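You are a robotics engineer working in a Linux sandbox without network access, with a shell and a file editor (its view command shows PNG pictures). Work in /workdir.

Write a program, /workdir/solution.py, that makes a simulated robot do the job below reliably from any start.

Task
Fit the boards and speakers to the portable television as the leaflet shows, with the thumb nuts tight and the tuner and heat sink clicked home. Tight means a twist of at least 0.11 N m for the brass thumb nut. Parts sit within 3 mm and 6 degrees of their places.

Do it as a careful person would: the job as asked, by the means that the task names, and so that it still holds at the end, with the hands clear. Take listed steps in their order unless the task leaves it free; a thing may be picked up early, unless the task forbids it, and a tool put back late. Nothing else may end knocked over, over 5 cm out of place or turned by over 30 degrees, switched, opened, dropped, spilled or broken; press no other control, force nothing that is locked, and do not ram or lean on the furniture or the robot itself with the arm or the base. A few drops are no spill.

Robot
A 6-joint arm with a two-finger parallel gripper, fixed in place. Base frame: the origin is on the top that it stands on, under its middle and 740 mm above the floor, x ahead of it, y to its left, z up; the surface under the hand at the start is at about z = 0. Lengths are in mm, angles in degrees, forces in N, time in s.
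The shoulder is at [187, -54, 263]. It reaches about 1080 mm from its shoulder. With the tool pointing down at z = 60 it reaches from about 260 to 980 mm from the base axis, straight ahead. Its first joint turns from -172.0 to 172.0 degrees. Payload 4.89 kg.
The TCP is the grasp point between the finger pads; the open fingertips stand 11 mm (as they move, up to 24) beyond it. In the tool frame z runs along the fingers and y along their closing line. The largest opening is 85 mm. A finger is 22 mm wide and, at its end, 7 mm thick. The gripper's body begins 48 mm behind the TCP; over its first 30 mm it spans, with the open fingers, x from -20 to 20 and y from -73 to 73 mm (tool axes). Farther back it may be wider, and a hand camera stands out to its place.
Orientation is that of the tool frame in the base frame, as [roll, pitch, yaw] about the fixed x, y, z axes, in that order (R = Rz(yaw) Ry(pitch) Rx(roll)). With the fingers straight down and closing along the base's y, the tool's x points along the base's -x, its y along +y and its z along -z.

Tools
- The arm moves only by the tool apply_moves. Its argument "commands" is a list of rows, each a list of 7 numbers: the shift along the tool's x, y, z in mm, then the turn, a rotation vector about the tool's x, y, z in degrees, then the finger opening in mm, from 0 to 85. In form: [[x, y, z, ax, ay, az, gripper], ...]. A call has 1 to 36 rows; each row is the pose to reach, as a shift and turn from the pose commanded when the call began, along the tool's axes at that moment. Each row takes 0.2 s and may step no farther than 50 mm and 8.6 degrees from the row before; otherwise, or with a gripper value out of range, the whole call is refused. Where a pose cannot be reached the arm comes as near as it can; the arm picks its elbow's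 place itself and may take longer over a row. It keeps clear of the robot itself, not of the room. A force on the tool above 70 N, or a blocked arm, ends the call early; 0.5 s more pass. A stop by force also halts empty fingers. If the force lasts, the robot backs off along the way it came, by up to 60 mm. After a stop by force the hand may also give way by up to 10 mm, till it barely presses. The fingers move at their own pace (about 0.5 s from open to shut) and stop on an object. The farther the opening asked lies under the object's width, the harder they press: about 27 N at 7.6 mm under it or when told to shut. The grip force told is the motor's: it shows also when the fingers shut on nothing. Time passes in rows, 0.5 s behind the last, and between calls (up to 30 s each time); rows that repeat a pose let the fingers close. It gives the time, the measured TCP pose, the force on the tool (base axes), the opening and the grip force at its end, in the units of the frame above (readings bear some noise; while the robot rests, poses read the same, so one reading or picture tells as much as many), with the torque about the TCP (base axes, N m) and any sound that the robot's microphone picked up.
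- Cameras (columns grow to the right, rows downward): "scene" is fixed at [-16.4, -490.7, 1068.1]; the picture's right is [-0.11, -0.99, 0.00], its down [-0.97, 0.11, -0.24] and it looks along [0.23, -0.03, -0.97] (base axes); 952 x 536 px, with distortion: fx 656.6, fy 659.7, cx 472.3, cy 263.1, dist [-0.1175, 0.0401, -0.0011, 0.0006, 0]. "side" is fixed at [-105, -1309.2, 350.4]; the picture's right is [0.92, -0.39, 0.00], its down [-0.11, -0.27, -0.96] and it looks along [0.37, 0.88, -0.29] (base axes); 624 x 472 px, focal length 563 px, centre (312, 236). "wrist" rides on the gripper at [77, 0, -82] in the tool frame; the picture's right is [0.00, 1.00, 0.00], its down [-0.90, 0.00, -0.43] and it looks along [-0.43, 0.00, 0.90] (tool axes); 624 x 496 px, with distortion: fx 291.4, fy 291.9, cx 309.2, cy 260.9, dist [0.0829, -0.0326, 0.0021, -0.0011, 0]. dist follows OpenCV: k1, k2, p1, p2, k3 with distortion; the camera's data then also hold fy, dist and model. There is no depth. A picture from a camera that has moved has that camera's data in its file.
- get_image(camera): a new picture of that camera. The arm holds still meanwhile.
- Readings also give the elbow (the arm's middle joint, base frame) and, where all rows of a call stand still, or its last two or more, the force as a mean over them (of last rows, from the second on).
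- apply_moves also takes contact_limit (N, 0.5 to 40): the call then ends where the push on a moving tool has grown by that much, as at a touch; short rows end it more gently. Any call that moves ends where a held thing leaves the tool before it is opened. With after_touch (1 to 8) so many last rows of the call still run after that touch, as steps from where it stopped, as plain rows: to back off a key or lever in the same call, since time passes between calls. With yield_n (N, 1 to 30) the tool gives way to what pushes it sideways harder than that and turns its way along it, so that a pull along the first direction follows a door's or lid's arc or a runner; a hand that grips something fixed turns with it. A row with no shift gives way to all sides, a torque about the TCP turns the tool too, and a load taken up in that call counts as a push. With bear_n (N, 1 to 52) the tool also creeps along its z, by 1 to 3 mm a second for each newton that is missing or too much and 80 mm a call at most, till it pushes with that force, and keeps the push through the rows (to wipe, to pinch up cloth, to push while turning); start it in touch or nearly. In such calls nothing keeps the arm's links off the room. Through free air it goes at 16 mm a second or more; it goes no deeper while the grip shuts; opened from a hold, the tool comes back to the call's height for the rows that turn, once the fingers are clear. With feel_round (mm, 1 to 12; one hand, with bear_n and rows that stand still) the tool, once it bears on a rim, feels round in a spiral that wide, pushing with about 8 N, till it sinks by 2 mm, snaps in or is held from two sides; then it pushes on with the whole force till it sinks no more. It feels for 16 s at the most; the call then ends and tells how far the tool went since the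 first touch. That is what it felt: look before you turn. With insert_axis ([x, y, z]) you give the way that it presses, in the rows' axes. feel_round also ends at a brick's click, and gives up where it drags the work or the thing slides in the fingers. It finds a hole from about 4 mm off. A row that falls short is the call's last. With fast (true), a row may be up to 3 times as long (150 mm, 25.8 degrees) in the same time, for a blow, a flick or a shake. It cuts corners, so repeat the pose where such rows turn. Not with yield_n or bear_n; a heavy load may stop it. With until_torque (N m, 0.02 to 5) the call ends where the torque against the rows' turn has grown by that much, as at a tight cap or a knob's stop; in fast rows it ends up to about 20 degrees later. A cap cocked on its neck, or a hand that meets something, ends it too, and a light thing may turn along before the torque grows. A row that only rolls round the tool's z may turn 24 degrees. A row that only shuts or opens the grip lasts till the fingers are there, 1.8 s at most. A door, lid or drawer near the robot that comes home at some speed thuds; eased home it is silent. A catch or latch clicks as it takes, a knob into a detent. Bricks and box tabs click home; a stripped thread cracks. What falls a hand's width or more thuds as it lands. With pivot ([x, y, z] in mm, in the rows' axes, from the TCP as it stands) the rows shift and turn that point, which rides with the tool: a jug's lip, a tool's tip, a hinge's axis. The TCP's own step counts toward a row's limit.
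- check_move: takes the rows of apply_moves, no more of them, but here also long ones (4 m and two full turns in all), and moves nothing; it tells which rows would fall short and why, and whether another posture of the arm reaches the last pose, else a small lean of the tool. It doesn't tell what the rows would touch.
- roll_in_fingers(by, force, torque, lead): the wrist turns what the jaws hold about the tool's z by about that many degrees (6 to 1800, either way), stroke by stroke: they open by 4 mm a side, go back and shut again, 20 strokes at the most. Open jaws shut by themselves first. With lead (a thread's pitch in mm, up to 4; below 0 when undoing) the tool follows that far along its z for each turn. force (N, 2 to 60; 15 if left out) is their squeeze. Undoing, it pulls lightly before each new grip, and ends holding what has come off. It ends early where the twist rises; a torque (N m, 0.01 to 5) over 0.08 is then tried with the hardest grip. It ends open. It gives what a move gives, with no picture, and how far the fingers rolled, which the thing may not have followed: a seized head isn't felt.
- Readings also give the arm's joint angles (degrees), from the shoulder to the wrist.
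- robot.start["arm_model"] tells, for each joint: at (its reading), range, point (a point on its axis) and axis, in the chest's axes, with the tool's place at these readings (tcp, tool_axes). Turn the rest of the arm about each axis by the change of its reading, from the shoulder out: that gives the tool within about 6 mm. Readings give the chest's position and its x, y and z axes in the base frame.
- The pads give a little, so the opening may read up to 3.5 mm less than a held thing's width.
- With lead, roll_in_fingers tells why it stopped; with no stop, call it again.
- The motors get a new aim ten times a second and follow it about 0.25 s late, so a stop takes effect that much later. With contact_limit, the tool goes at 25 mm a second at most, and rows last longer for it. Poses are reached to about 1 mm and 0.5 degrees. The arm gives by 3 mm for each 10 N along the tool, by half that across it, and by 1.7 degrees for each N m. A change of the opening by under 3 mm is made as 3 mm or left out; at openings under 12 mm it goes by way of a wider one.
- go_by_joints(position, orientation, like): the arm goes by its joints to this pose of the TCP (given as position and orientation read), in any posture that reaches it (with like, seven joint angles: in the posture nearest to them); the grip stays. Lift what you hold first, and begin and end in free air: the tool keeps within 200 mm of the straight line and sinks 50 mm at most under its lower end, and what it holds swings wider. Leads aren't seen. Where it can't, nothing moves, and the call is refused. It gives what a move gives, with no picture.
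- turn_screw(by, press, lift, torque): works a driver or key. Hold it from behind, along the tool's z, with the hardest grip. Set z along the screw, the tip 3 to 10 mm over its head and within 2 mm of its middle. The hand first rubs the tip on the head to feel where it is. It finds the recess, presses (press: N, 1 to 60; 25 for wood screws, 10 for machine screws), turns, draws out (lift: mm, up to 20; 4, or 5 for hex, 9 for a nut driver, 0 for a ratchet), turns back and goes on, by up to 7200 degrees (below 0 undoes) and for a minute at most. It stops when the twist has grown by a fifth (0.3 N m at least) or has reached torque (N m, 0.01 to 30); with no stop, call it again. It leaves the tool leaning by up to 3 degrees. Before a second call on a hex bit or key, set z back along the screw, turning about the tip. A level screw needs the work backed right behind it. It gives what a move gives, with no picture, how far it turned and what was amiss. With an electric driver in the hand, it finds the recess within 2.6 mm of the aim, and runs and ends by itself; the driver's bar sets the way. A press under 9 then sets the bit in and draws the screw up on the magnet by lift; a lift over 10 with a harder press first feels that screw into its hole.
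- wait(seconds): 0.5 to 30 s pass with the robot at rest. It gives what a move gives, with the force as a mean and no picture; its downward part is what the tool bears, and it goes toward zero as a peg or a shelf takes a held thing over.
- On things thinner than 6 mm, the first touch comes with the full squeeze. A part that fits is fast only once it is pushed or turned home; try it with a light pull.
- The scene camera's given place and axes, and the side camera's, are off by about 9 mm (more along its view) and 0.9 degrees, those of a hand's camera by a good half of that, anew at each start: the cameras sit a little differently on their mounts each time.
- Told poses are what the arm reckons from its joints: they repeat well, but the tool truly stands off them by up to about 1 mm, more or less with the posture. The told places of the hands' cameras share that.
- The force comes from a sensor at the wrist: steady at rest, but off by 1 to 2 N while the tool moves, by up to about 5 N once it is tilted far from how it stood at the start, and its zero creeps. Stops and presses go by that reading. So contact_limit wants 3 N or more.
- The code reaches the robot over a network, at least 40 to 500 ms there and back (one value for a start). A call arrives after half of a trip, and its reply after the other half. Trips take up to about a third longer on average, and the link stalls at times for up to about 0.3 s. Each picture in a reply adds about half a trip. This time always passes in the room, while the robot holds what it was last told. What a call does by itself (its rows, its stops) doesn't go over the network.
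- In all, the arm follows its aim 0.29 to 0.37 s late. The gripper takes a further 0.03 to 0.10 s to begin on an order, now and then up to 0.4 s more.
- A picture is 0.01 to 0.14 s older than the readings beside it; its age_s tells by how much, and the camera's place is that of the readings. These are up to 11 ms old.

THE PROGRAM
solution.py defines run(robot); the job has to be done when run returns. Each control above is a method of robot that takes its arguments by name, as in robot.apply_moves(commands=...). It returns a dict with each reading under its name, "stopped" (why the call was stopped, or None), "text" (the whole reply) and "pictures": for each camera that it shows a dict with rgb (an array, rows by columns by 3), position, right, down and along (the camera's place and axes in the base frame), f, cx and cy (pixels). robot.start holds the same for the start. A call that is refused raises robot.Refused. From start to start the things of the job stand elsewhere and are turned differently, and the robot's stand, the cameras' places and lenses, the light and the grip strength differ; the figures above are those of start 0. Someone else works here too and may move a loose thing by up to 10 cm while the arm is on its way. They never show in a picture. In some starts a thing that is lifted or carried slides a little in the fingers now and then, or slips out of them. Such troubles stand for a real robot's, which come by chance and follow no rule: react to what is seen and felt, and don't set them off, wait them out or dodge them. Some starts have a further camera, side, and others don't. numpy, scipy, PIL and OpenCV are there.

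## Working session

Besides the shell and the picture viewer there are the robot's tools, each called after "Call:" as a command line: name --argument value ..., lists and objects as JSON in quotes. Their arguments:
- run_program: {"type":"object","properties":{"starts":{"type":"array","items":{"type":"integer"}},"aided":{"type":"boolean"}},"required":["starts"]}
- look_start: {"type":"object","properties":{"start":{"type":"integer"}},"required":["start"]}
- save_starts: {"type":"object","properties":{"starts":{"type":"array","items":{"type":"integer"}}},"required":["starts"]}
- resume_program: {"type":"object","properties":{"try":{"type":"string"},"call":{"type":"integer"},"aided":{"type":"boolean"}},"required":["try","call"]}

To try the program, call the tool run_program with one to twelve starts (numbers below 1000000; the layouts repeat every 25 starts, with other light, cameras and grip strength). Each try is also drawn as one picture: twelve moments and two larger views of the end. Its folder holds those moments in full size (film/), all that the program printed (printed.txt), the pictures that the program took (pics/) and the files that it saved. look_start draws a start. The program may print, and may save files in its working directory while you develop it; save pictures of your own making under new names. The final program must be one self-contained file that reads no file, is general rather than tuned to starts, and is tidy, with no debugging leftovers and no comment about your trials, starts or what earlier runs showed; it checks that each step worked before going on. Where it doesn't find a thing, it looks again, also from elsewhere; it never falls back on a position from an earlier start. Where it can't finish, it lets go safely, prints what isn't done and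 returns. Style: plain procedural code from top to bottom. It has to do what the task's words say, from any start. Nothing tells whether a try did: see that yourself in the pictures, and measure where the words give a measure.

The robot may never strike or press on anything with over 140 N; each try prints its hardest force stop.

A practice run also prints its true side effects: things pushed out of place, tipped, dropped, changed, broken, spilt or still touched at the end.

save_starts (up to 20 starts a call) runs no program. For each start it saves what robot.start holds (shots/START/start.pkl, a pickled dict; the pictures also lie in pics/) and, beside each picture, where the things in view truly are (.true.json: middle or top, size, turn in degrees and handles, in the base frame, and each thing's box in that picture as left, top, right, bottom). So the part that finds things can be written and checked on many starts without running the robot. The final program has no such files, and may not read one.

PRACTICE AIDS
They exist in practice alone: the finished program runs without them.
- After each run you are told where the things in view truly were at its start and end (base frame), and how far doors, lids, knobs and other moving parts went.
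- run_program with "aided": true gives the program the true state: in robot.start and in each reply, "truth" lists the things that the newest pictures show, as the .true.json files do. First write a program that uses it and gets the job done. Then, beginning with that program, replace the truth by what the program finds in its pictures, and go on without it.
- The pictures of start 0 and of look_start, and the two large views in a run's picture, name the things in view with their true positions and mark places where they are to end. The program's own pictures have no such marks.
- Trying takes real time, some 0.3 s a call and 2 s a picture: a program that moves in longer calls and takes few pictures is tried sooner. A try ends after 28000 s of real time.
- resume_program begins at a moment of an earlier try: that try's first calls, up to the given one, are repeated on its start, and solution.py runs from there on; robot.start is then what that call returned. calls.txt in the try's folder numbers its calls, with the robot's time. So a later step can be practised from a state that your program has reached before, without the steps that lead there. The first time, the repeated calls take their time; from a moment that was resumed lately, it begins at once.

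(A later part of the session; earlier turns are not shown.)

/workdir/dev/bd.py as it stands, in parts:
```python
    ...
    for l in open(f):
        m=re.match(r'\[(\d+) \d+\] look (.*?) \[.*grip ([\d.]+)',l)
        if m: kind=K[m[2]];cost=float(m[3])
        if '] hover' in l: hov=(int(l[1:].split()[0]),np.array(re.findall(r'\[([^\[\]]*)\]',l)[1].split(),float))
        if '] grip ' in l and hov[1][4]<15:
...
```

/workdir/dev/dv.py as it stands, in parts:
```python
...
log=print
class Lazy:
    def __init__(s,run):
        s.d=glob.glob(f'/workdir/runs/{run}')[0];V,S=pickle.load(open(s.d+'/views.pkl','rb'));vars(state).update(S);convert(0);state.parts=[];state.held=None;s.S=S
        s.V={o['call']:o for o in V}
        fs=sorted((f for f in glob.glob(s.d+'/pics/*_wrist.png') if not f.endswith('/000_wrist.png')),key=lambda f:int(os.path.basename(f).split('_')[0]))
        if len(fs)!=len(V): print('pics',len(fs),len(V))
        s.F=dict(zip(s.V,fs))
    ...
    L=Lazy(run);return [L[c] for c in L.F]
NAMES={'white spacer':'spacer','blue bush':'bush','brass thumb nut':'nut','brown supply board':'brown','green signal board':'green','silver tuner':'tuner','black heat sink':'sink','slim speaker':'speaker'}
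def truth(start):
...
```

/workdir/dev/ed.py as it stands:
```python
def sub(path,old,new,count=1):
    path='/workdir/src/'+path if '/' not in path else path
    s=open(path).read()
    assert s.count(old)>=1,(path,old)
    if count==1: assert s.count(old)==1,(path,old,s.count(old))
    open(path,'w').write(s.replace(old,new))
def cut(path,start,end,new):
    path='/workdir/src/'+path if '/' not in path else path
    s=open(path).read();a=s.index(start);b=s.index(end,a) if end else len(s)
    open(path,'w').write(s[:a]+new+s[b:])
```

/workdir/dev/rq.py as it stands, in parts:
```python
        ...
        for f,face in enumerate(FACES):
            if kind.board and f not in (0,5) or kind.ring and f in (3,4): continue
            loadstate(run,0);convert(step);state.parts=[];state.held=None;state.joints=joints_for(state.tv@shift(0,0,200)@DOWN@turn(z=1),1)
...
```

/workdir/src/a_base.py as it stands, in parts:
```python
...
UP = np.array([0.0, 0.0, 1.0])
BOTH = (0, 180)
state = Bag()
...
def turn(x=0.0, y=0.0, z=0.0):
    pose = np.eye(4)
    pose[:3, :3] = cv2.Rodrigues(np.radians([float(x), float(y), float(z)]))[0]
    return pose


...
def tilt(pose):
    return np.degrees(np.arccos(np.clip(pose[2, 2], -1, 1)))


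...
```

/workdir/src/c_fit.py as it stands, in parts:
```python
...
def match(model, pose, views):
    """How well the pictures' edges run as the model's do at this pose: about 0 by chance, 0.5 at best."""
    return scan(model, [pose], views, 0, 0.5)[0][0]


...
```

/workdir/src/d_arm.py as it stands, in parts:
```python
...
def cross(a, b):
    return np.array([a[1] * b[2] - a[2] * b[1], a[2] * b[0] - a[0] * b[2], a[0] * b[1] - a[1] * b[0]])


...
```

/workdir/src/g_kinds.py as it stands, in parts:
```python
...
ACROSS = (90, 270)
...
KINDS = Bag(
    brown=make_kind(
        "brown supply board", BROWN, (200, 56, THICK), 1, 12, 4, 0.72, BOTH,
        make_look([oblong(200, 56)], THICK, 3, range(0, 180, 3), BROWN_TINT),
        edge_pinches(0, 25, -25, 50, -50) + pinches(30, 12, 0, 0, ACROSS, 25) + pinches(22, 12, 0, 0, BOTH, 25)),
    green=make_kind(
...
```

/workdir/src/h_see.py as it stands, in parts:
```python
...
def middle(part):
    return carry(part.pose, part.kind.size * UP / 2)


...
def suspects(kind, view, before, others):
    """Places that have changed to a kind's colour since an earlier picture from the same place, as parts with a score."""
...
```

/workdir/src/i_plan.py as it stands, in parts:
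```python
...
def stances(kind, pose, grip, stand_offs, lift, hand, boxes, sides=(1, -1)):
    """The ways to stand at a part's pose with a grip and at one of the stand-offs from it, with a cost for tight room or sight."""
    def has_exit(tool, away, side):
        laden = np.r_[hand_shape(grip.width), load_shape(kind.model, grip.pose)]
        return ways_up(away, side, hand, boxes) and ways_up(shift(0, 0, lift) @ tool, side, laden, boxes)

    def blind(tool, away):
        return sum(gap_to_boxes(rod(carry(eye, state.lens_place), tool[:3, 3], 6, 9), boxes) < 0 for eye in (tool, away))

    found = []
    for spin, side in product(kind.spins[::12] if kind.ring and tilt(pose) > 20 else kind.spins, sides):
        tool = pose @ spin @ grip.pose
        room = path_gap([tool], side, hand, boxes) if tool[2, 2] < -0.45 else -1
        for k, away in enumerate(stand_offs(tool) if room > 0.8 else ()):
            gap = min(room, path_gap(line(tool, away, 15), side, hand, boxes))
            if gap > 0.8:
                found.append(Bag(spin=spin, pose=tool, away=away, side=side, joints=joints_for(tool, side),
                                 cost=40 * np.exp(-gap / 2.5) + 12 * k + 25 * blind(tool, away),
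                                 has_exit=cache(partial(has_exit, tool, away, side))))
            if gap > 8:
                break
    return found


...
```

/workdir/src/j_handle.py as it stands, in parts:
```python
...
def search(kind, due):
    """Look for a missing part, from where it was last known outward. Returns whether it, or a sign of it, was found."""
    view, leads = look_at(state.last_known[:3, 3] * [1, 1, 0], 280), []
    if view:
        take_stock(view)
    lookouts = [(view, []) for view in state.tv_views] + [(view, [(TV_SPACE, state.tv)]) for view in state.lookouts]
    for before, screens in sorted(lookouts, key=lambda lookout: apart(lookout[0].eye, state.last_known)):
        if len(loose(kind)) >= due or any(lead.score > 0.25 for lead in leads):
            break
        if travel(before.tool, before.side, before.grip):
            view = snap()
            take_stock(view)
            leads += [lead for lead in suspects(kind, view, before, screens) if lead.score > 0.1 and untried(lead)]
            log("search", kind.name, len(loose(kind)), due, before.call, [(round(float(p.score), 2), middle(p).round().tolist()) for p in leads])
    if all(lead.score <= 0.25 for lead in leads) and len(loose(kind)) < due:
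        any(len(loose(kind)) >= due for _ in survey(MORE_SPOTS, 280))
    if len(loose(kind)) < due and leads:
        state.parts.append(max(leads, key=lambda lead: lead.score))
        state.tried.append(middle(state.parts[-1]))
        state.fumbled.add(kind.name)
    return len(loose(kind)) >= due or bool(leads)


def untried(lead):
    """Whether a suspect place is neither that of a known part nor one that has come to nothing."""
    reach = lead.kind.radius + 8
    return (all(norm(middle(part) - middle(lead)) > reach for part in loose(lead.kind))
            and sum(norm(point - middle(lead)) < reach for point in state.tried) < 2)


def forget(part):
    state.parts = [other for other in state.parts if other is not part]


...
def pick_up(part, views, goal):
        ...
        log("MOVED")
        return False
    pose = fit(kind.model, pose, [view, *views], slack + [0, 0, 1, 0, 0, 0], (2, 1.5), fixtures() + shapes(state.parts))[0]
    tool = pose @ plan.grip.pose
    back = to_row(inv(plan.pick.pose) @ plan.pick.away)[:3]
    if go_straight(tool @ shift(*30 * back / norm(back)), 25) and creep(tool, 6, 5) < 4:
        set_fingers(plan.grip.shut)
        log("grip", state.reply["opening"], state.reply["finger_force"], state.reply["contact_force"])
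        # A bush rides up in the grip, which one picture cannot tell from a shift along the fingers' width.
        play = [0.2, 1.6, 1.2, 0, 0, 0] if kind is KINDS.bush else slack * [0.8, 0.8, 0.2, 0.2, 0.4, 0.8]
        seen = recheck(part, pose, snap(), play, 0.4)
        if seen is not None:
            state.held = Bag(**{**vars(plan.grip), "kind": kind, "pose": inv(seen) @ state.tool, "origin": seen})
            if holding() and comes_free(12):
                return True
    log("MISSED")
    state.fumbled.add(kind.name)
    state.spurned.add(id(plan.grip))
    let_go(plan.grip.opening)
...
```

```bash
cd /workdir && awk -F'[][ ]' '$2>=282 && $2<=490' runs/028_start349/log.txt | grep -vE "\] tv|creep|recheck|rolled|roll_in|\] hand|\] grip" | cut -c1-200; echo; awk -F'[][ ]' '$2>=340 && $2<=450' runs/028_start352/log.txt | grep -vE "\] tv|creep|recheck|rolled|roll_in|\] hand|\] grip" | cut -c1-200; echo; awk -F'[][ ]' '$2>=270 && $2<=345' runs/028_start361/log.txt | grep -vE "\] tv|creep|recheck|rolled|roll_in|\] hand|\] grip" | cut -c1-260
```

```text
[282 591]   ! apply_moves stopped in row 10: the held thing left the tool; the commanded pose is now the measured one None  [ 428. -391.  140.]
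[282 594] CARRY FAILED 23 stopped in row 10: the held thing left the tool; the commanded pose is now the measured one 10.8 [ 428.3 -390.6  139.6    6.6  168.1]
[282 594] SLIP [ 428.3 -390.6  139.6    6.6  168.1]
[291 608] stray brass thumb nut [(179, 0.5), (174, 0.47), (1, 0.46), (1, 0.45), (134, 0.36), (140, 0.33), (44, 0.31)] [ 479.26 -419.74   14.37 -180.    178.64] 0.7
[293 625] look brass thumb nut [ 479.22 -419.58   14.   -180.    180.  ] 0.7 grip 95.7 19.4 cost 326.49 -1
[299 633] CARRY FAILED 0 None 18.5 [ 471.4 -419.7   41.6    0.5  146.8]
[301 633]   ! apply_moves stopped in row 25: the held thing left the tool; the commanded pose is now the measured one None  [ 466. -628.  153.]
[301 641] CARRY FAILED 1 stopped in row 25: the held thing left the tool; the commanded pose is now the measured one 9.7 [ 465.6 -627.6  152.8   10.9  124.9]
[310 656] stray brass thumb nut [(177, 0.56), (132, 0.32), (178, 0.32), (135, 0.29), (2, 0.29), (2, 0.29), (129, 0.28)] [ 228.12 -644.86   13.72  179.97  177.07] 0.79
[315 679] look brass thumb nut [ 228.32 -644.56   14.    180.    180.  ] 0.79 grip 90.5 19.4 cost 275.45 1
[321 685] CARRY FAILED 0 None 18.7 [ 228.2 -657.8   35.2   90.4  135.1]
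[326 708] PUT ASIDE [  36.79 -527.28   10.01    0.03   90.17] 3.57
[334 721] stray brass thumb nut [(1, 0.55), (1, 0.55), (1, 0.55), (179, 0.42), (141, 0.42), (140, 0.42), (45, 0.41)] [ 366.19 -686.98   -0.67   -0.01    1.23] 0.85
[336 731] look brass thumb nut [ 366.27 -686.84    0.     -0.      0.  ] 0.85 grip 0.0 19.4 cost 3.54 1
[359 915] seat [ 0.01  0.04 -0.51 -0.09  0.13  0.  ] 0.47 0.55
[362 918] KEPT 7
[368 926] stray brass thumb nut [(1, 0.55), (1, 0.55), (2, 0.55), (178, 0.46), (178, 0.45), (140, 0.44), (140, 0.43)] [ 326.74 -752.41   -0.98   -0.01    1.28] 0.88
[370 937] look brass thumb nut [ 326.66 -752.55    0.     -0.      0.  ] 0.88 grip 0.0 19.4 cost 3.04 1
[392 1117] seat [-0.14  0.19 -0.01 -0.33 -0.2   0.  ] 0.43 0.34
[395 1120] KEPT 8
[401 1130] stray brass thumb nut [(88, 0.39), (88, 0.39), (176, 0.3), (136, 0.27), (85, 0.26), (135, 0.26), (178, 0.26)] [  36.76 -527.98    9.32   -0.35   87.86] 0.77
[401 1130] NO PLAN brass thumb nut [  36.76 -527.98    9.7    -0.35   90.  ]
[407 1147] stray brass thumb nut [(2, 0.52), (2, 0.52), (2, 0.52), (178, 0.44), (179, 0.43), (140, 0.43), (41, 0.43)] [ 363.04 -833.77   -0.97   -0.      1.57] 0.81
[409 1161] look brass thumb nut [ 363.05 -833.58    0.     -0.      0.  ] 0.81 grip 0.0 19.4 cost 5.35 1
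[432 1344] seat [ 0.03  0.04 -0.47 -0.06  0.09 -0.  ] 0.48 0.5
[435 1347] KEPT 9
[441 1357] stray brass thumb nut [(89, 0.38), (88, 0.38), (177, 0.29), (137, 0.27), (134, 0.26), (177, 0.26), (43, 0.2)] [  36.96 -527.69    9.56   89.25   88.53] 0.8
[443 1379] look brass thumb nut [  36.96 -527.69    9.7    89.25   90.  ] 0.8 grip 78.0 14.0 cost 235.93 1
[449 1385] CARRY FAILED 0 None 14.1 [  39.8  -521.     37.5    -1.2   159.89]
[453 1395] PUT ASIDE [  71.73 -525.53   10.55  131.11   89.98] 0
[461 1407] stray brass thumb nut [(88, 0.37), (88, 0.37), (88, 0.26), (135, 0.25), (131, 0.23), (136, 0.21), (176, 0.21)] [  72.01 -525.42    9.43   57.09   88.5 ] 0.83
[464 1429] look brass thumb nut [  72.01 -525.42    9.7    57.09   90.  ] 0.83 grip 33.0 19.4 cost 47.06 1
[488 1626] seat [ 0.    0.01 -0.7   0.01  0.12  0.  ] 0.46 0.72

[353 1242] seat [ 0.02 -0.06 -0.55  0.06  0.06 -0.  ] 0.5 0.57
[356 1246] KEPT 9
[362 1260] stray brass thumb nut [(177, 0.26), (1, 0.22), (0, 0.21), (143, 0.21), (43, 0.21), (42, 0.2), (43, 0.2)] [ 388.17 -799.12   14.52 -179.95  176.54] 0.51
[364 1275] look brass thumb nut [ 388.39 -799.48   14.   -180.    180.  ] 0.51 grip 90.5 19.4 cost 291.11 1
[367 1280] MISSED
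[378 1299] stray brass thumb nut [(177, 0.55), (1, 0.47), (10, 0.44), (139, 0.35), (180, 0.34), (139, 0.32), (1, 0.31)] [ 388.73 -800.39   13.58  179.96  176.7 ] 0.68
[380 1318] look brass thumb nut [ 388.55 -800.75   14.    180.    180.  ] 0.68 grip 102.1 19.4 cost 282.88 1
[385 1324] MISSED
[396 1349] stray brass thumb nut [(178, 0.53), (3, 0.46), (9, 0.43), (176, 0.33), (132, 0.32), (134, 0.32), (1, 0.3)] [ 388.9  -809.73   14.15  179.98  177.55] 0.71
[398 1370] look brass thumb nut [ 388.64 -809.88   14.    180.    180.  ] 0.71 grip 96.1 19.4 cost 273.33 1
[404 1378] CARRY FAILED 0 None 18.9 [ 389.6  -801.7    39.7    90.6   147.09]
[409 1410] PUT ASIDE [ 112.97 -516.81    9.77  135.16   90.05] 6.38
[417 1429] stray brass thumb nut [(90, 0.47), (90, 0.47), (90, 0.46), (177, 0.33), (47, 0.3), (138, 0.29), (4, 0.29)] [ 113.95 -518.38    9.47  136.93   89.7 ] 0.77
[417 1429] NO PLAN brass thumb nut [ 113.95 -518.38    9.7   136.93   90.  ]
[423 1451] stray brass thumb nut [(89, 0.48), (89, 0.48), (89, 0.47), (89, 0.44), (45, 0.35), (174, 0.32), (135, 0.31)] [ 113.76 -518.27    9.06   46.02   88.79] 0.71
[425 1467] look brass thumb nut [ 113.76 -518.27    9.7    46.02   90.  ] 0.71 grip 33.0 19.4 cost 47.9 1
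[448 1659] seat [-0.09 -0.05 -0.24  0.05 -0.06  0.  ] 0.46 0.28

[274 848]   ! apply_moves stopped in row 24: the held thing left the tool; the commanded pose is now the measured one thud  [ 392. -539.  261.]
[274 855] CARRY FAILED 23 stopped in row 24: the held thing left the tool; the commanded pose is now the measured one 10.8 [ 391.5  -538.9   260.9   132.5   179.64]
[274 855] SLIP [ 391.5  -538.9   260.9   132.5   179.64]
[281 868] search brass thumb nut 1 2 191 [(0.1, [304.0, -560.0, 7.0]), (0.12, [345.0, -498.0, 7.0]), (0.44, [266.0, -484.0, 7.0]), (0.36, [272.0, -437.0, 7.0]), (0.33, [287.0, -322.0, 7.0])]
[287 883] stray brass thumb nut [(2, 0.1), (45, 0.1), (136, 0.1), (138, 0.09), (46, 0.09), (40, 0.08), (176, 0.08)] [ 276.41 -481.82   10.4    -0.      2.02] 0.36
[287 883] NOT SEEN brass thumb nut
[294 906] search brass thumb nut 1 2 191 [(0.1, [304.0, -560.0, 7.0]), (0.32, [268.0, -511.0, 7.0]), (0.12, [344.0, -499.0, 7.0]), (0.45, [267.0, -484.0, 7.0]), (0.37, [272.0, -439.0, 7.0]), (0.33, [287.0, -323.0, 7.0])]
[300 920] stray brass thumb nut [(134, 0.09), (1, 0.09), (47, 0.09), (45, 0.08), (133, 0.08), (44, 0.08), (138, 0.07)] [ 282.55 -476.75   28.67   29.97  134.12] 0.29
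[300 920] NOT SEEN brass thumb nut
[307 945] search brass thumb nut 1 2 191 [(0.1, [304.0, -560.0, 7.0]), (0.32, [268.0, -511.0, 7.0]), (0.12, [344.0, -499.0, 7.0]), (0.37, [272.0, -439.0, 7.0]), (0.33, [287.0, -321.0, 7.0])]
[313 956] stray brass thumb nut [(172, 0.14), (43, 0.13), (44, 0.13), (44, 0.13), (4, 0.13), (130, 0.13), (131, 0.11)] [ 282.27 -442.84   33.11  179.72  172.  ] 0.29
[313 956] NOT SEEN brass thumb nut
[320 980] search brass thumb nut 1 2 191 [(0.1, [304.0, -560.0, 7.0]), (0.32, [268.0, -510.0, 7.0]), (0.12, [344.0, -498.0, 7.0]), (0.36, [272.0, -438.0, 7.0]), (0.33, [287.0, -322.0, 7.0])]
[326 991] stray brass thumb nut [(173, 0.14), (42, 0.14), (46, 0.13), (45, 0.13), (3, 0.13), (132, 0.12), (134, 0.11)] [ 282.16 -443.35   33.17  179.78  172.86] 0.3
[326 991] NOT SEEN brass thumb nut
[333 1015] search brass thumb nut 2 2 191 [(0.1, [304.0, -560.0, 7.0]), (0.33, [268.0, -510.0, 7.0]), (0.12, [344.0, -499.0, 7.0])]
[339 1028] stray brass thumb nut [(90, 0.41), (89, 0.41), (3, 0.32), (131, 0.31), (141, 0.31), (174, 0.28), (47, 0.27)] [ 290.8  -318.93    9.39 -120.86   89.54] 0.77
[341 1041] look brass thumb nut [ 290.8  -318.93    9.7  -120.86   90.  ] 0.77 grip 33.0 19.4 cost 45.21 1
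```

```bash
cd /workdir/dev && cat > bc.py <<'E'
from dv import *
import re
def vs(l): return [np.array(x.replace(',',' ').split(),float) for x in re.findall(r'\[([^\[\]]*)\]',l)[1:]]
res=[]
for f in sorted(glob.glob(f'../runs/{sys.argv[1]}*/log.txt')):
    V={o['call']:o for o in pickle.load(open(f[:-7]+'views.pkl','rb'))[0]};cur=None
    for l in open(f):
        m=re.match(r'\[(\d+) \d+\] look (.*?) \[.*grip ([\d.]+)',l)
        if m: cur=dict(kind=m[2],cost=float(m[3]),run=f[17:20],call=int(m[1]),n=0)
        if not cur: continue
        c=int(l[1:].split()[0])
        if '] recheck' in l: cur['seen']=vs(l)[1][:3]
        if '] hand ' in l and not cur['n']:
            T=V[c]['tool'];ax=np.cross(T[:3,1],UP);ax*=-np.sign(ax@T[:3,0])/norm(ax);cur['ax']=ax;cur['ay']=T[:3,1];cur['n']=1;res.append(cur);cur['hand']=vs(l)[0][:3];cur['lean']=np.degrees(np.arcsin(T[:3,2]@ax))
        if '] tv ' in l and cur['n']==1: cur['tv']=vs(l)[0][:3]
        if '] creep' in l and cur['n']==1: a,b=vs(l)[:2];cur['last']=np.array((a@cur['ax'],a@cur['ay'],a[2],b@cur['ax'],b@cur['ay']));cur['k']=cur.get('k',0)+1
        if '] felt' in l and cur['n']==1: a=vs(l)[0];cur['felt']=np.array((a@cur['ax'],a@cur['ay'],a[2]));cur['n']=2
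        if '] seat' in l or 'KEPT' in l: cur['n']=3
for r in res:
    if 'felt' in r: print(r['run'],r['call'],r['kind'],f"lean {r['lean']:.0f}",'seen',r['seen'],'hand',r['hand'],'tv',r['tv'],r['last'],'FELT',r['felt'])
for k in ('blue bush','white spacer','brass thumb nut','slim speaker'):
    S=np.array([[*r['last'],r['k']] for r in res if 'felt' not in r and r['kind']==k and 'last' in r]);print(k,len(S),S.mean(0),S.std(0))
E
python3 bc.py 028
```

```text
347 461 blue bush lean 0 seen [0.04 0.07 1.25] hand [-0.09  0.01 -0.  ] tv [0.6  1.11 0.1 ] [-0.35 -0.39 20.6  -0.14  0.05] FELT [ -1.08  -1.11 -16.4 ]
348 505 blue bush lean -0 seen [ 0.04 -0.25  1.15] hand [ 0.2  -0.04  0.08] tv [ 0.85 -1.19  0.53] [-0.24 -0.04 19.47 -0.98 -1.29] FELT [  0.27  -1.18 -16.4 ]
349 550 blue bush lean 0 seen [ 0.04 -0.21  1.03] hand [ 0.16 -0.08  0.07] tv [-0.08  0.2   0.11] [ 0.51  0.28 20.3   0.42  0.29] FELT [  0.15   0.44 -16.8 ]
352 575 blue bush lean -0 seen [0.03 0.65 1.06] hand [ 0.08 -0.03  0.07] tv [-0.28 -0.22 -1.64] [ 0.01  0.16 22.56 -0.4  -0.83] FELT [ -0.06  -1.28 -17.3 ]
357 64 white spacer lean 24 seen [ 2.04 -0.4   0.  ] hand [-0.28 -0.04  0.13] tv [ 0.2  -0.2   0.17] [ 0.47  0.48 25.38 -1.98 -1.28] FELT [  1.26   0.63 -22.3 ]
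362 167 green signal board lean 43 seen [-0.82  0.55  0.25] hand [ 0.01  0.08 -0.21] tv [-0.27  0.07  0.11] [ 0.69 -0.39 15.09 -1.79 -2.11] FELT [  1.67  -0.65 -17.51]
363 417 blue bush lean -1 seen [ 0.03 -0.28  0.77] hand [-0.08  0.11 -0.25] tv [-0.77  0.68 -0.09] [-0.1   0.01 20.22 -0.52 -1.17] FELT [ -0.31  -1.11 -16.8 ]
blue bush 43 [ 0.02  0.    3.44 -0.05  0.12  1.3 ] [0.26 0.23 0.53 0.91 1.37 0.46]
white spacer 47 [ 0.12  0.01  3.72 -0.18  0.18  1.11] [0.28 0.26 0.35 1.13 1.07 0.31]
brass thumb nut 51 [ 0.02 -0.01  0.11  0.02  0.09  1.96] [0.28 0.27 0.34 0.66 0.74 0.28]
slim speaker 25 [ 0.01  0.06  3.91 -0.11 -0.01  1.  ] [0.37 0.32 0.97 0.92 1.27 0.  ]
```

```bash
cd /workdir/dev && python3 - <<'E'
from ed import *
sub('i_plan.py','''    found = []
    for spin, side in product(kind.spins[::12] if kind.ring and tilt(pose) > 20 else kind.spins, sides):''','''    found, spins = [], kind.spins
    if kind.ring and abs(pose[2, 2]) < 0.94:
        spins = [turn(z=np.degrees(np.arctan2(pose[2, 1], pose[2, 0])) + angle) for angle in BOTH + ACROSS]
    for spin, side in product(spins, sides):''')
sub('j_handle.py','''        # A bush rides up in the grip, which one picture cannot tell from a shift along the fingers' width.
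        play = [0.2, 1.6, 1.2, 0, 0, 0] if kind is KINDS.bush else slack * [0.8, 0.8, 0.2, 0.2, 0.4, 0.8]
''','''        # A ring may ride up in the grip, which one picture cannot tell from a shift along the fingers' width.
        play = [0.25, 1.6, 1, 0, 0, 0] if kind.ring and tilt(pose) < 1 else slack * [0.8, 0.8, 0.2, 0.2, 0.4, 0.8]
''')
sub('j_handle.py','''            leads += [lead for lead in suspects(kind, view, before, screens) if lead.score > 0.1 and untried(lead)]
''','''            leads += [lead for lead in map(discounted, suspects(kind, view, before, screens)) if lead.score > 0.1]
''')
cut('j_handle.py','def untried(','def forget(','''def discounted(lead):
    """A suspect place counts for less where it has come to nothing before or where a known part lies."""
    for part in state.parts:
        if norm(middle(part) - middle(lead)) < part.kind.radius + 8:
            lead.score *= 0 if part.kind is lead.kind else 0.55
    lead.score *= 0.45 ** sum(norm(point - middle(lead)) < lead.kind.radius + 8 for point in state.tried)
    return lead


''')
sub('/workdir/dev/rq.py',"if kind.board and f not in (0,5) or kind.ring and f in (3,4): continue","if kind.board and f not in (0,5) or kind.ring and name!='nut' and f==5: continue")
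E
(timeout 500 python3 rq.py 024_start333 nut > /tmp/rq.txt 2>&1 & timeout 500 python3 rq.py 024_start333 bush > /tmp/rq2.txt 2>&1; wait; cat /tmp/rq.txt /tmp/rq2.txt)
```

```text
nut (270, -90, 0) 0:go0 1:go33 2:go33 3:go33 4:go33 5:aside(t90,d7)>go33 41s
nut (-60, -45, 34.0) 0:go0 1:go33 2:aside(t90,d1)>go33 3:aside(t0,d9)>go0 4:aside(t90,d1)>go33 5:aside(t90,d7)>go33 82s
bush (270, -90, 0) 0:go0 1:aside(t0,d11)>go16 2:aside(t0,d11)>go16 3:aside(t0,d11)>go16 4:aside(t0,d9)>go16 54s
bush (-60, -45, 34.0) 0:go0 1:aside(t0,d11)>go16 2:aside(t90,d1)>aside(t0,d9)>go16 3:aside(t0,d11)>go16 4:aside(t90,d1)>aside(t0,d9)>go16 293s
```

```bash
cd /workdir && cat > final.sh <<'E'
#!/bin/bash
cd /workdir; cat src/[a-x]_*.py | grep -vE '^\s*(if .*: |else: )?log\(' > solution.py
python3 -m pyflakes solution.py; python3 -c "import solution"; wc solution.py
E
chmod +x final.sh; ./final.sh; grep -n "log(" solution.py; awk 'length>128{print FILENAME":"FNR": "length": "$0}' solution.py
```

```text
 1641 10752 80934 solution.py
185:    log = np.log(rgb + 10)
1095:    now, then = (cv2.GaussianBlur(np.log(sample(v.rgb, project(v, flat.points)) + 25), (0, 0), 1.2) for v in (view, before))
solution.py:168: 134: SPEAKER = make_model([solid(oblong(74, 34), 0, 23, 0.5), solid(oblong(118, 18), 10, 12.4, 1, 0), mark(oval(61.8, 27.8), 24.4, 0, 0.7)]
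solution.py:305: 130:     grains = [cv2.GaussianBlur(view.grain, (0, 0), max(0.6 * step * view.focus[0] / norm(poses[0][:3, 3] - view.eye[:3, 3]), 0.3))
solution.py:679: 131:             legs = [[p for a, b in zip(way, way[1:]) if stride(a, b) > 0.01 for p in line(a, b) + [b]] for way in (up, down[::-1])]
solution.py:701: 129:     room = [min(gap_to_boxes(np.array([[*spot[:2, 3], 480, 290]]), boxes), 60) - 0.1 * apart(spot, state.tool) for spot in spots]
solution.py:796: 131:             guesses = [shift(*along_sight(view.eye[:3, 3], found.point, PLATE + z) - PLATE * UP) @ turn(z=found.yaw + flip + angle)
solution.py:816: 133:     return best_of(fit(CARD, pose, [view], [5, 3, 2, 0.7, 1, 1], (6, 4, 3, 2)) for _, pose in scan(CARD, guesses, [view], 24, 4)[:8])
solution.py:946: 149:                radius=norm(model.points[:, :2], axis=1).max(), board=board, ring=ring, snaps=model is TUNER or model is SINK, entry=entry, seat=seat,
solution.py:1000: 132:     """How likely a part is turned this way: the tuner tells by its brass socket, the heat sink by its fins, a nut by its collar."""
solution.py:1016: 136:         ranked = [scan(kind.model, [place @ turn(z=found.yaw + flip + nudge) for nudge in nudges], [view], 6 + 4.5 * kind.board, 1.5)[0]
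solution.py:1027: 132:     return norm(sight[:2]) < slant * sight[2] and shown(view, carry(part.pose, part.kind.model.points[::3]), others).mean() >= share
solution.py:1070: 132:         if not same and (not in_view(old, view, others, 0.95, 0.65) or scan(old.kind.plain, [old.pose], [view], 3, 1)[0][0] > 0.22):
solution.py:1103: 137:         found.append(Bag(kind=kind, pose=pose, support=0, trouble=-1, eye=eye, score=height / (1 + apart(pose, state.last_known) / 100)))
solution.py:1122: 133:     window = carry(shift(*point - eye + 1.5 * span * (point - eye) / norm(point - eye)) @ view.eye, list(product(ticks, ticks, [0])))
solution.py:1169: 131:     """The ways to stand at a part's pose with a grip and at one of the stand-offs from it, with a cost for tight room or sight."""
solution.py:1367: 132:     """Refit a part near a pose. Returns None where the view should show it there, but gives less than this share of its support."""
solution.py:1417: 135:     slid = [frame @ shift(0, 0, -drop) @ turn(x=angle) @ inv(frame) @ pose for drop in np.arange(0, max(depth, 2)) for angle in swings]
python3.13: No module named pyflakes
```

```bash
cd /workdir && cat > dev/lint.py <<'E'
import ast,builtins,symtable,sys,re
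src=open('/workdir/solution.py').read();tree=ast.parse(src);top=symtable.symtable(src,'s','exec')
defined={s.get_name() for s in top.get_symbols() if s.is_assigned() or s.is_imported() or s.is_namespace()}
loads=[n.id for n in ast.walk(tree) if isinstance(n,ast.Name) and isinstance(n.ctx,ast.Load)]
print('unused globals',sorted(d for d in defined if d not in loads))
def walk(t):
    for s in t.get_symbols():
        if s.is_global() and s.is_referenced() and s.get_name() not in defined and not hasattr(builtins,s.get_name()): print('undefined',t.get_name(),s.get_name())
    for c in t.get_children(): walk(c)
walk(top)
for f in ast.walk(tree):
    if isinstance(f,ast.FunctionDef):
        L={n.id for n in ast.walk(f) if isinstance(n,ast.Name) and isinstance(n.ctx,ast.Load)}
        S={n.id for n in ast.walk(f) if isinstance(n,ast.Name) and isinstance(n.ctx,ast.Store)}|{a.arg for a in f.args.args}
        if S-L-{'_'}: print('unused in',f.name,S-L-{'_'})
        sh=(S&defined)-{'_'}
        if sh: print('shadows in',f.name,sh)
attrs={n.attr for n in ast.walk(tree) if isinstance(n,ast.Attribute) and isinstance(n.ctx,ast.Load)}
keys={k.arg for n in ast.walk(tree) if isinstance(n,ast.Call) and getattr(n.func,'id','')=='Bag' for k in n.keywords if k.arg}|{n.attr for n in ast.walk(tree) if isinstance(n,ast.Attribute) and isinstance(n.ctx,ast.Store)}
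print('unused fields',keys-attrs)
print('over 124:',sum(len(l)>124 for l in src.splitlines()))
E
sed -i 's/python3 -m pyflakes solution.py;/python3 dev\/lint.py;/' final.sh; ./final.sh; awk 'length>124 && length<=128{print FNR": "$0}' solution.py
```

```text
unused globals ['run']
shadows in shift {'y', 'x'}
shadows in turn {'y', 'x'}
shadows in oblong {'y', 'x', 'width'}
shadows in oval {'y', 'x', 'width'}
shadows in disc {'y', 'x'}
shadows in make_model {'k'}
shadows in board_model {'x'}
shadows in project {'y', 'x'}
shadows in adjust {'width', 'k'}
shadows in scan {'y', 'x', 'line'}
shadows in make_map {'middle'}
shadows in spot {'y', 'x'}
shadows in arm_shape {'x'}
shadows in hand_shape {'y', 'tip', 'x'}
shadows in hand_model {'y', 'tip'}
shadows in line {'k'}
shadows in detour {'k'}
shadows in find_route {'k'}
shadows in change_side {'spot', 'k'}
shadows in place_room {'x'}
shadows in fit_leaflet {'x'}
shadows in find_leaflet {'x'}
shadows in calibrate {'y', 'x'}
shadows in pinches {'y', 'x', 'width'}
shadows in skew_pinches {'width'}
shadows in edge_pinches {'x'}
shadows in rescue_grips {'width'}
shadows in make_kind {'k'}
shadows in right_way_round {'y'}
shadows in overlap {'middle'}
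shadows in stances {'k'}
shadows in spare_places {'y', 'x'}
shadows in survey {'y', 'x'}
unused in measure_hold {'score'}
unused fields {'view'}
over 124: 37
 1641 10752 80934 solution.py
107:             add_edge(a + high, b + high, piece.face, piece.face if flat else outward[k], piece.crease, piece.sign, piece.top)
142: RACK = make_model([block(oblong(172, 132, -302.5, -36), 0, 4)] + [block(oblong(172, 8, -302.5, y), 4, 16) for y in (-94, 22)])
144:     block(oblong(420, 160, 575, 252), 0, 8), block(oblong(290, 90, 592, 97), 0, 90), block(oblong(400, 280, 935, 190), 0, 360),
151: STAND = make_model([block(disc(250), 0, 60), block(oblong(290, 354, 16, -54), 58, 102), block(disc(54, -78, -178), 100, 1100)])
163: TUNER = make_model([solid(oblong(35.7, 23.7), 0, 16), mark(oblong(26, 12), 16.3, 1, 0.5), block(oblong(8, 10, -8, -17), 4, 12)])
273:                 rates = [((project(v[k], carry(p, model.points[seen])) - pixels) * normals).sum(1) / 0.01 for p, v in nudged]
344:     colours = np.dstack([log[..., 0] - log[..., 1] - state.white[0], log[..., 2] - log[..., 1] - state.white[1], level - usual])
358:     colour, grain, points = (cv2.resize(image, None, fx=1 / shrink, fy=1 / shrink, interpolation=cv2.INTER_AREA) for image in
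447:     upper = np.r_[rod(SHOULDER - 150 * UP, SHOULDER + 20 * UP, 60, 6), rod(SHOULDER + 38 * left, SHOULDER + 158 * left, 60, 4),
465:     finger += [(x, y + r, tip - back, r) for back, r in ((7, 3.5), (14, 3.5), (23, 6), (34, 7)) for x in (r - 11, 0, 11 - r)]
466:     finger += [(x, *rest) for x in (-7, 7) for rest in ((y + 11, tip - 50, 12), (y + 20, tip - 52, 12), (y / 2 + 12, -62, 12))]
476:                for length, near, far, end in ((23, y, y + 9, tip + 0.5), (23, y, y + 14, tip - 18), (40, y, y + 36, tip - 36),
710:                 note(state.robot.go_by_joints(position=there[:3, 3].tolist(), orientation=angles.tolist(), like=like.tolist()))
798:             fits.append(fit(TV, scan(TV, guesses, [view], 20, 2.5)[0][1], [view], [5, 5, 8, 0.5, 0.5, 2], others=state.room))
838:             pose, support = fit(TV, scan(TV, guesses, [view], 27, 3)[0][1], [view], [3, 3, 5, 0.4, 0.4, 1], (6, 4, 3, 2, 1.5))
882:         grips.append(Bag(pose=tips @ shift(-6 * corner, 0, -finger_length(width)), width=width, opening=min(width + play, 85),
909:     """The best pose in which a grip can set a thing down, how far it must drop for the hand to clear the table, and a cost."""
1098:     score = cv2.GaussianBlur(change * (0.2 + likeness(flat.colours, kind.look.colour)), (0, 0), 0.45 * kind.radius / flat.pitch)
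1220:         plans = [Bag(grip=grip, pick=pick, place=place, cost=cost + pick.cost + place.cost + effort(pick.joints, state.joints)
1411:     """Find how the held part sits in the fingers now: it may have slid down, or swung round if it is held off its middle."""
1419:     fits = [fit(kind.model, start, [view], [0.4, 0.5, 0.8, 1, 0.5, 0.5 * (not kind.ring)], frame=frame)[0] for start in starts]
```

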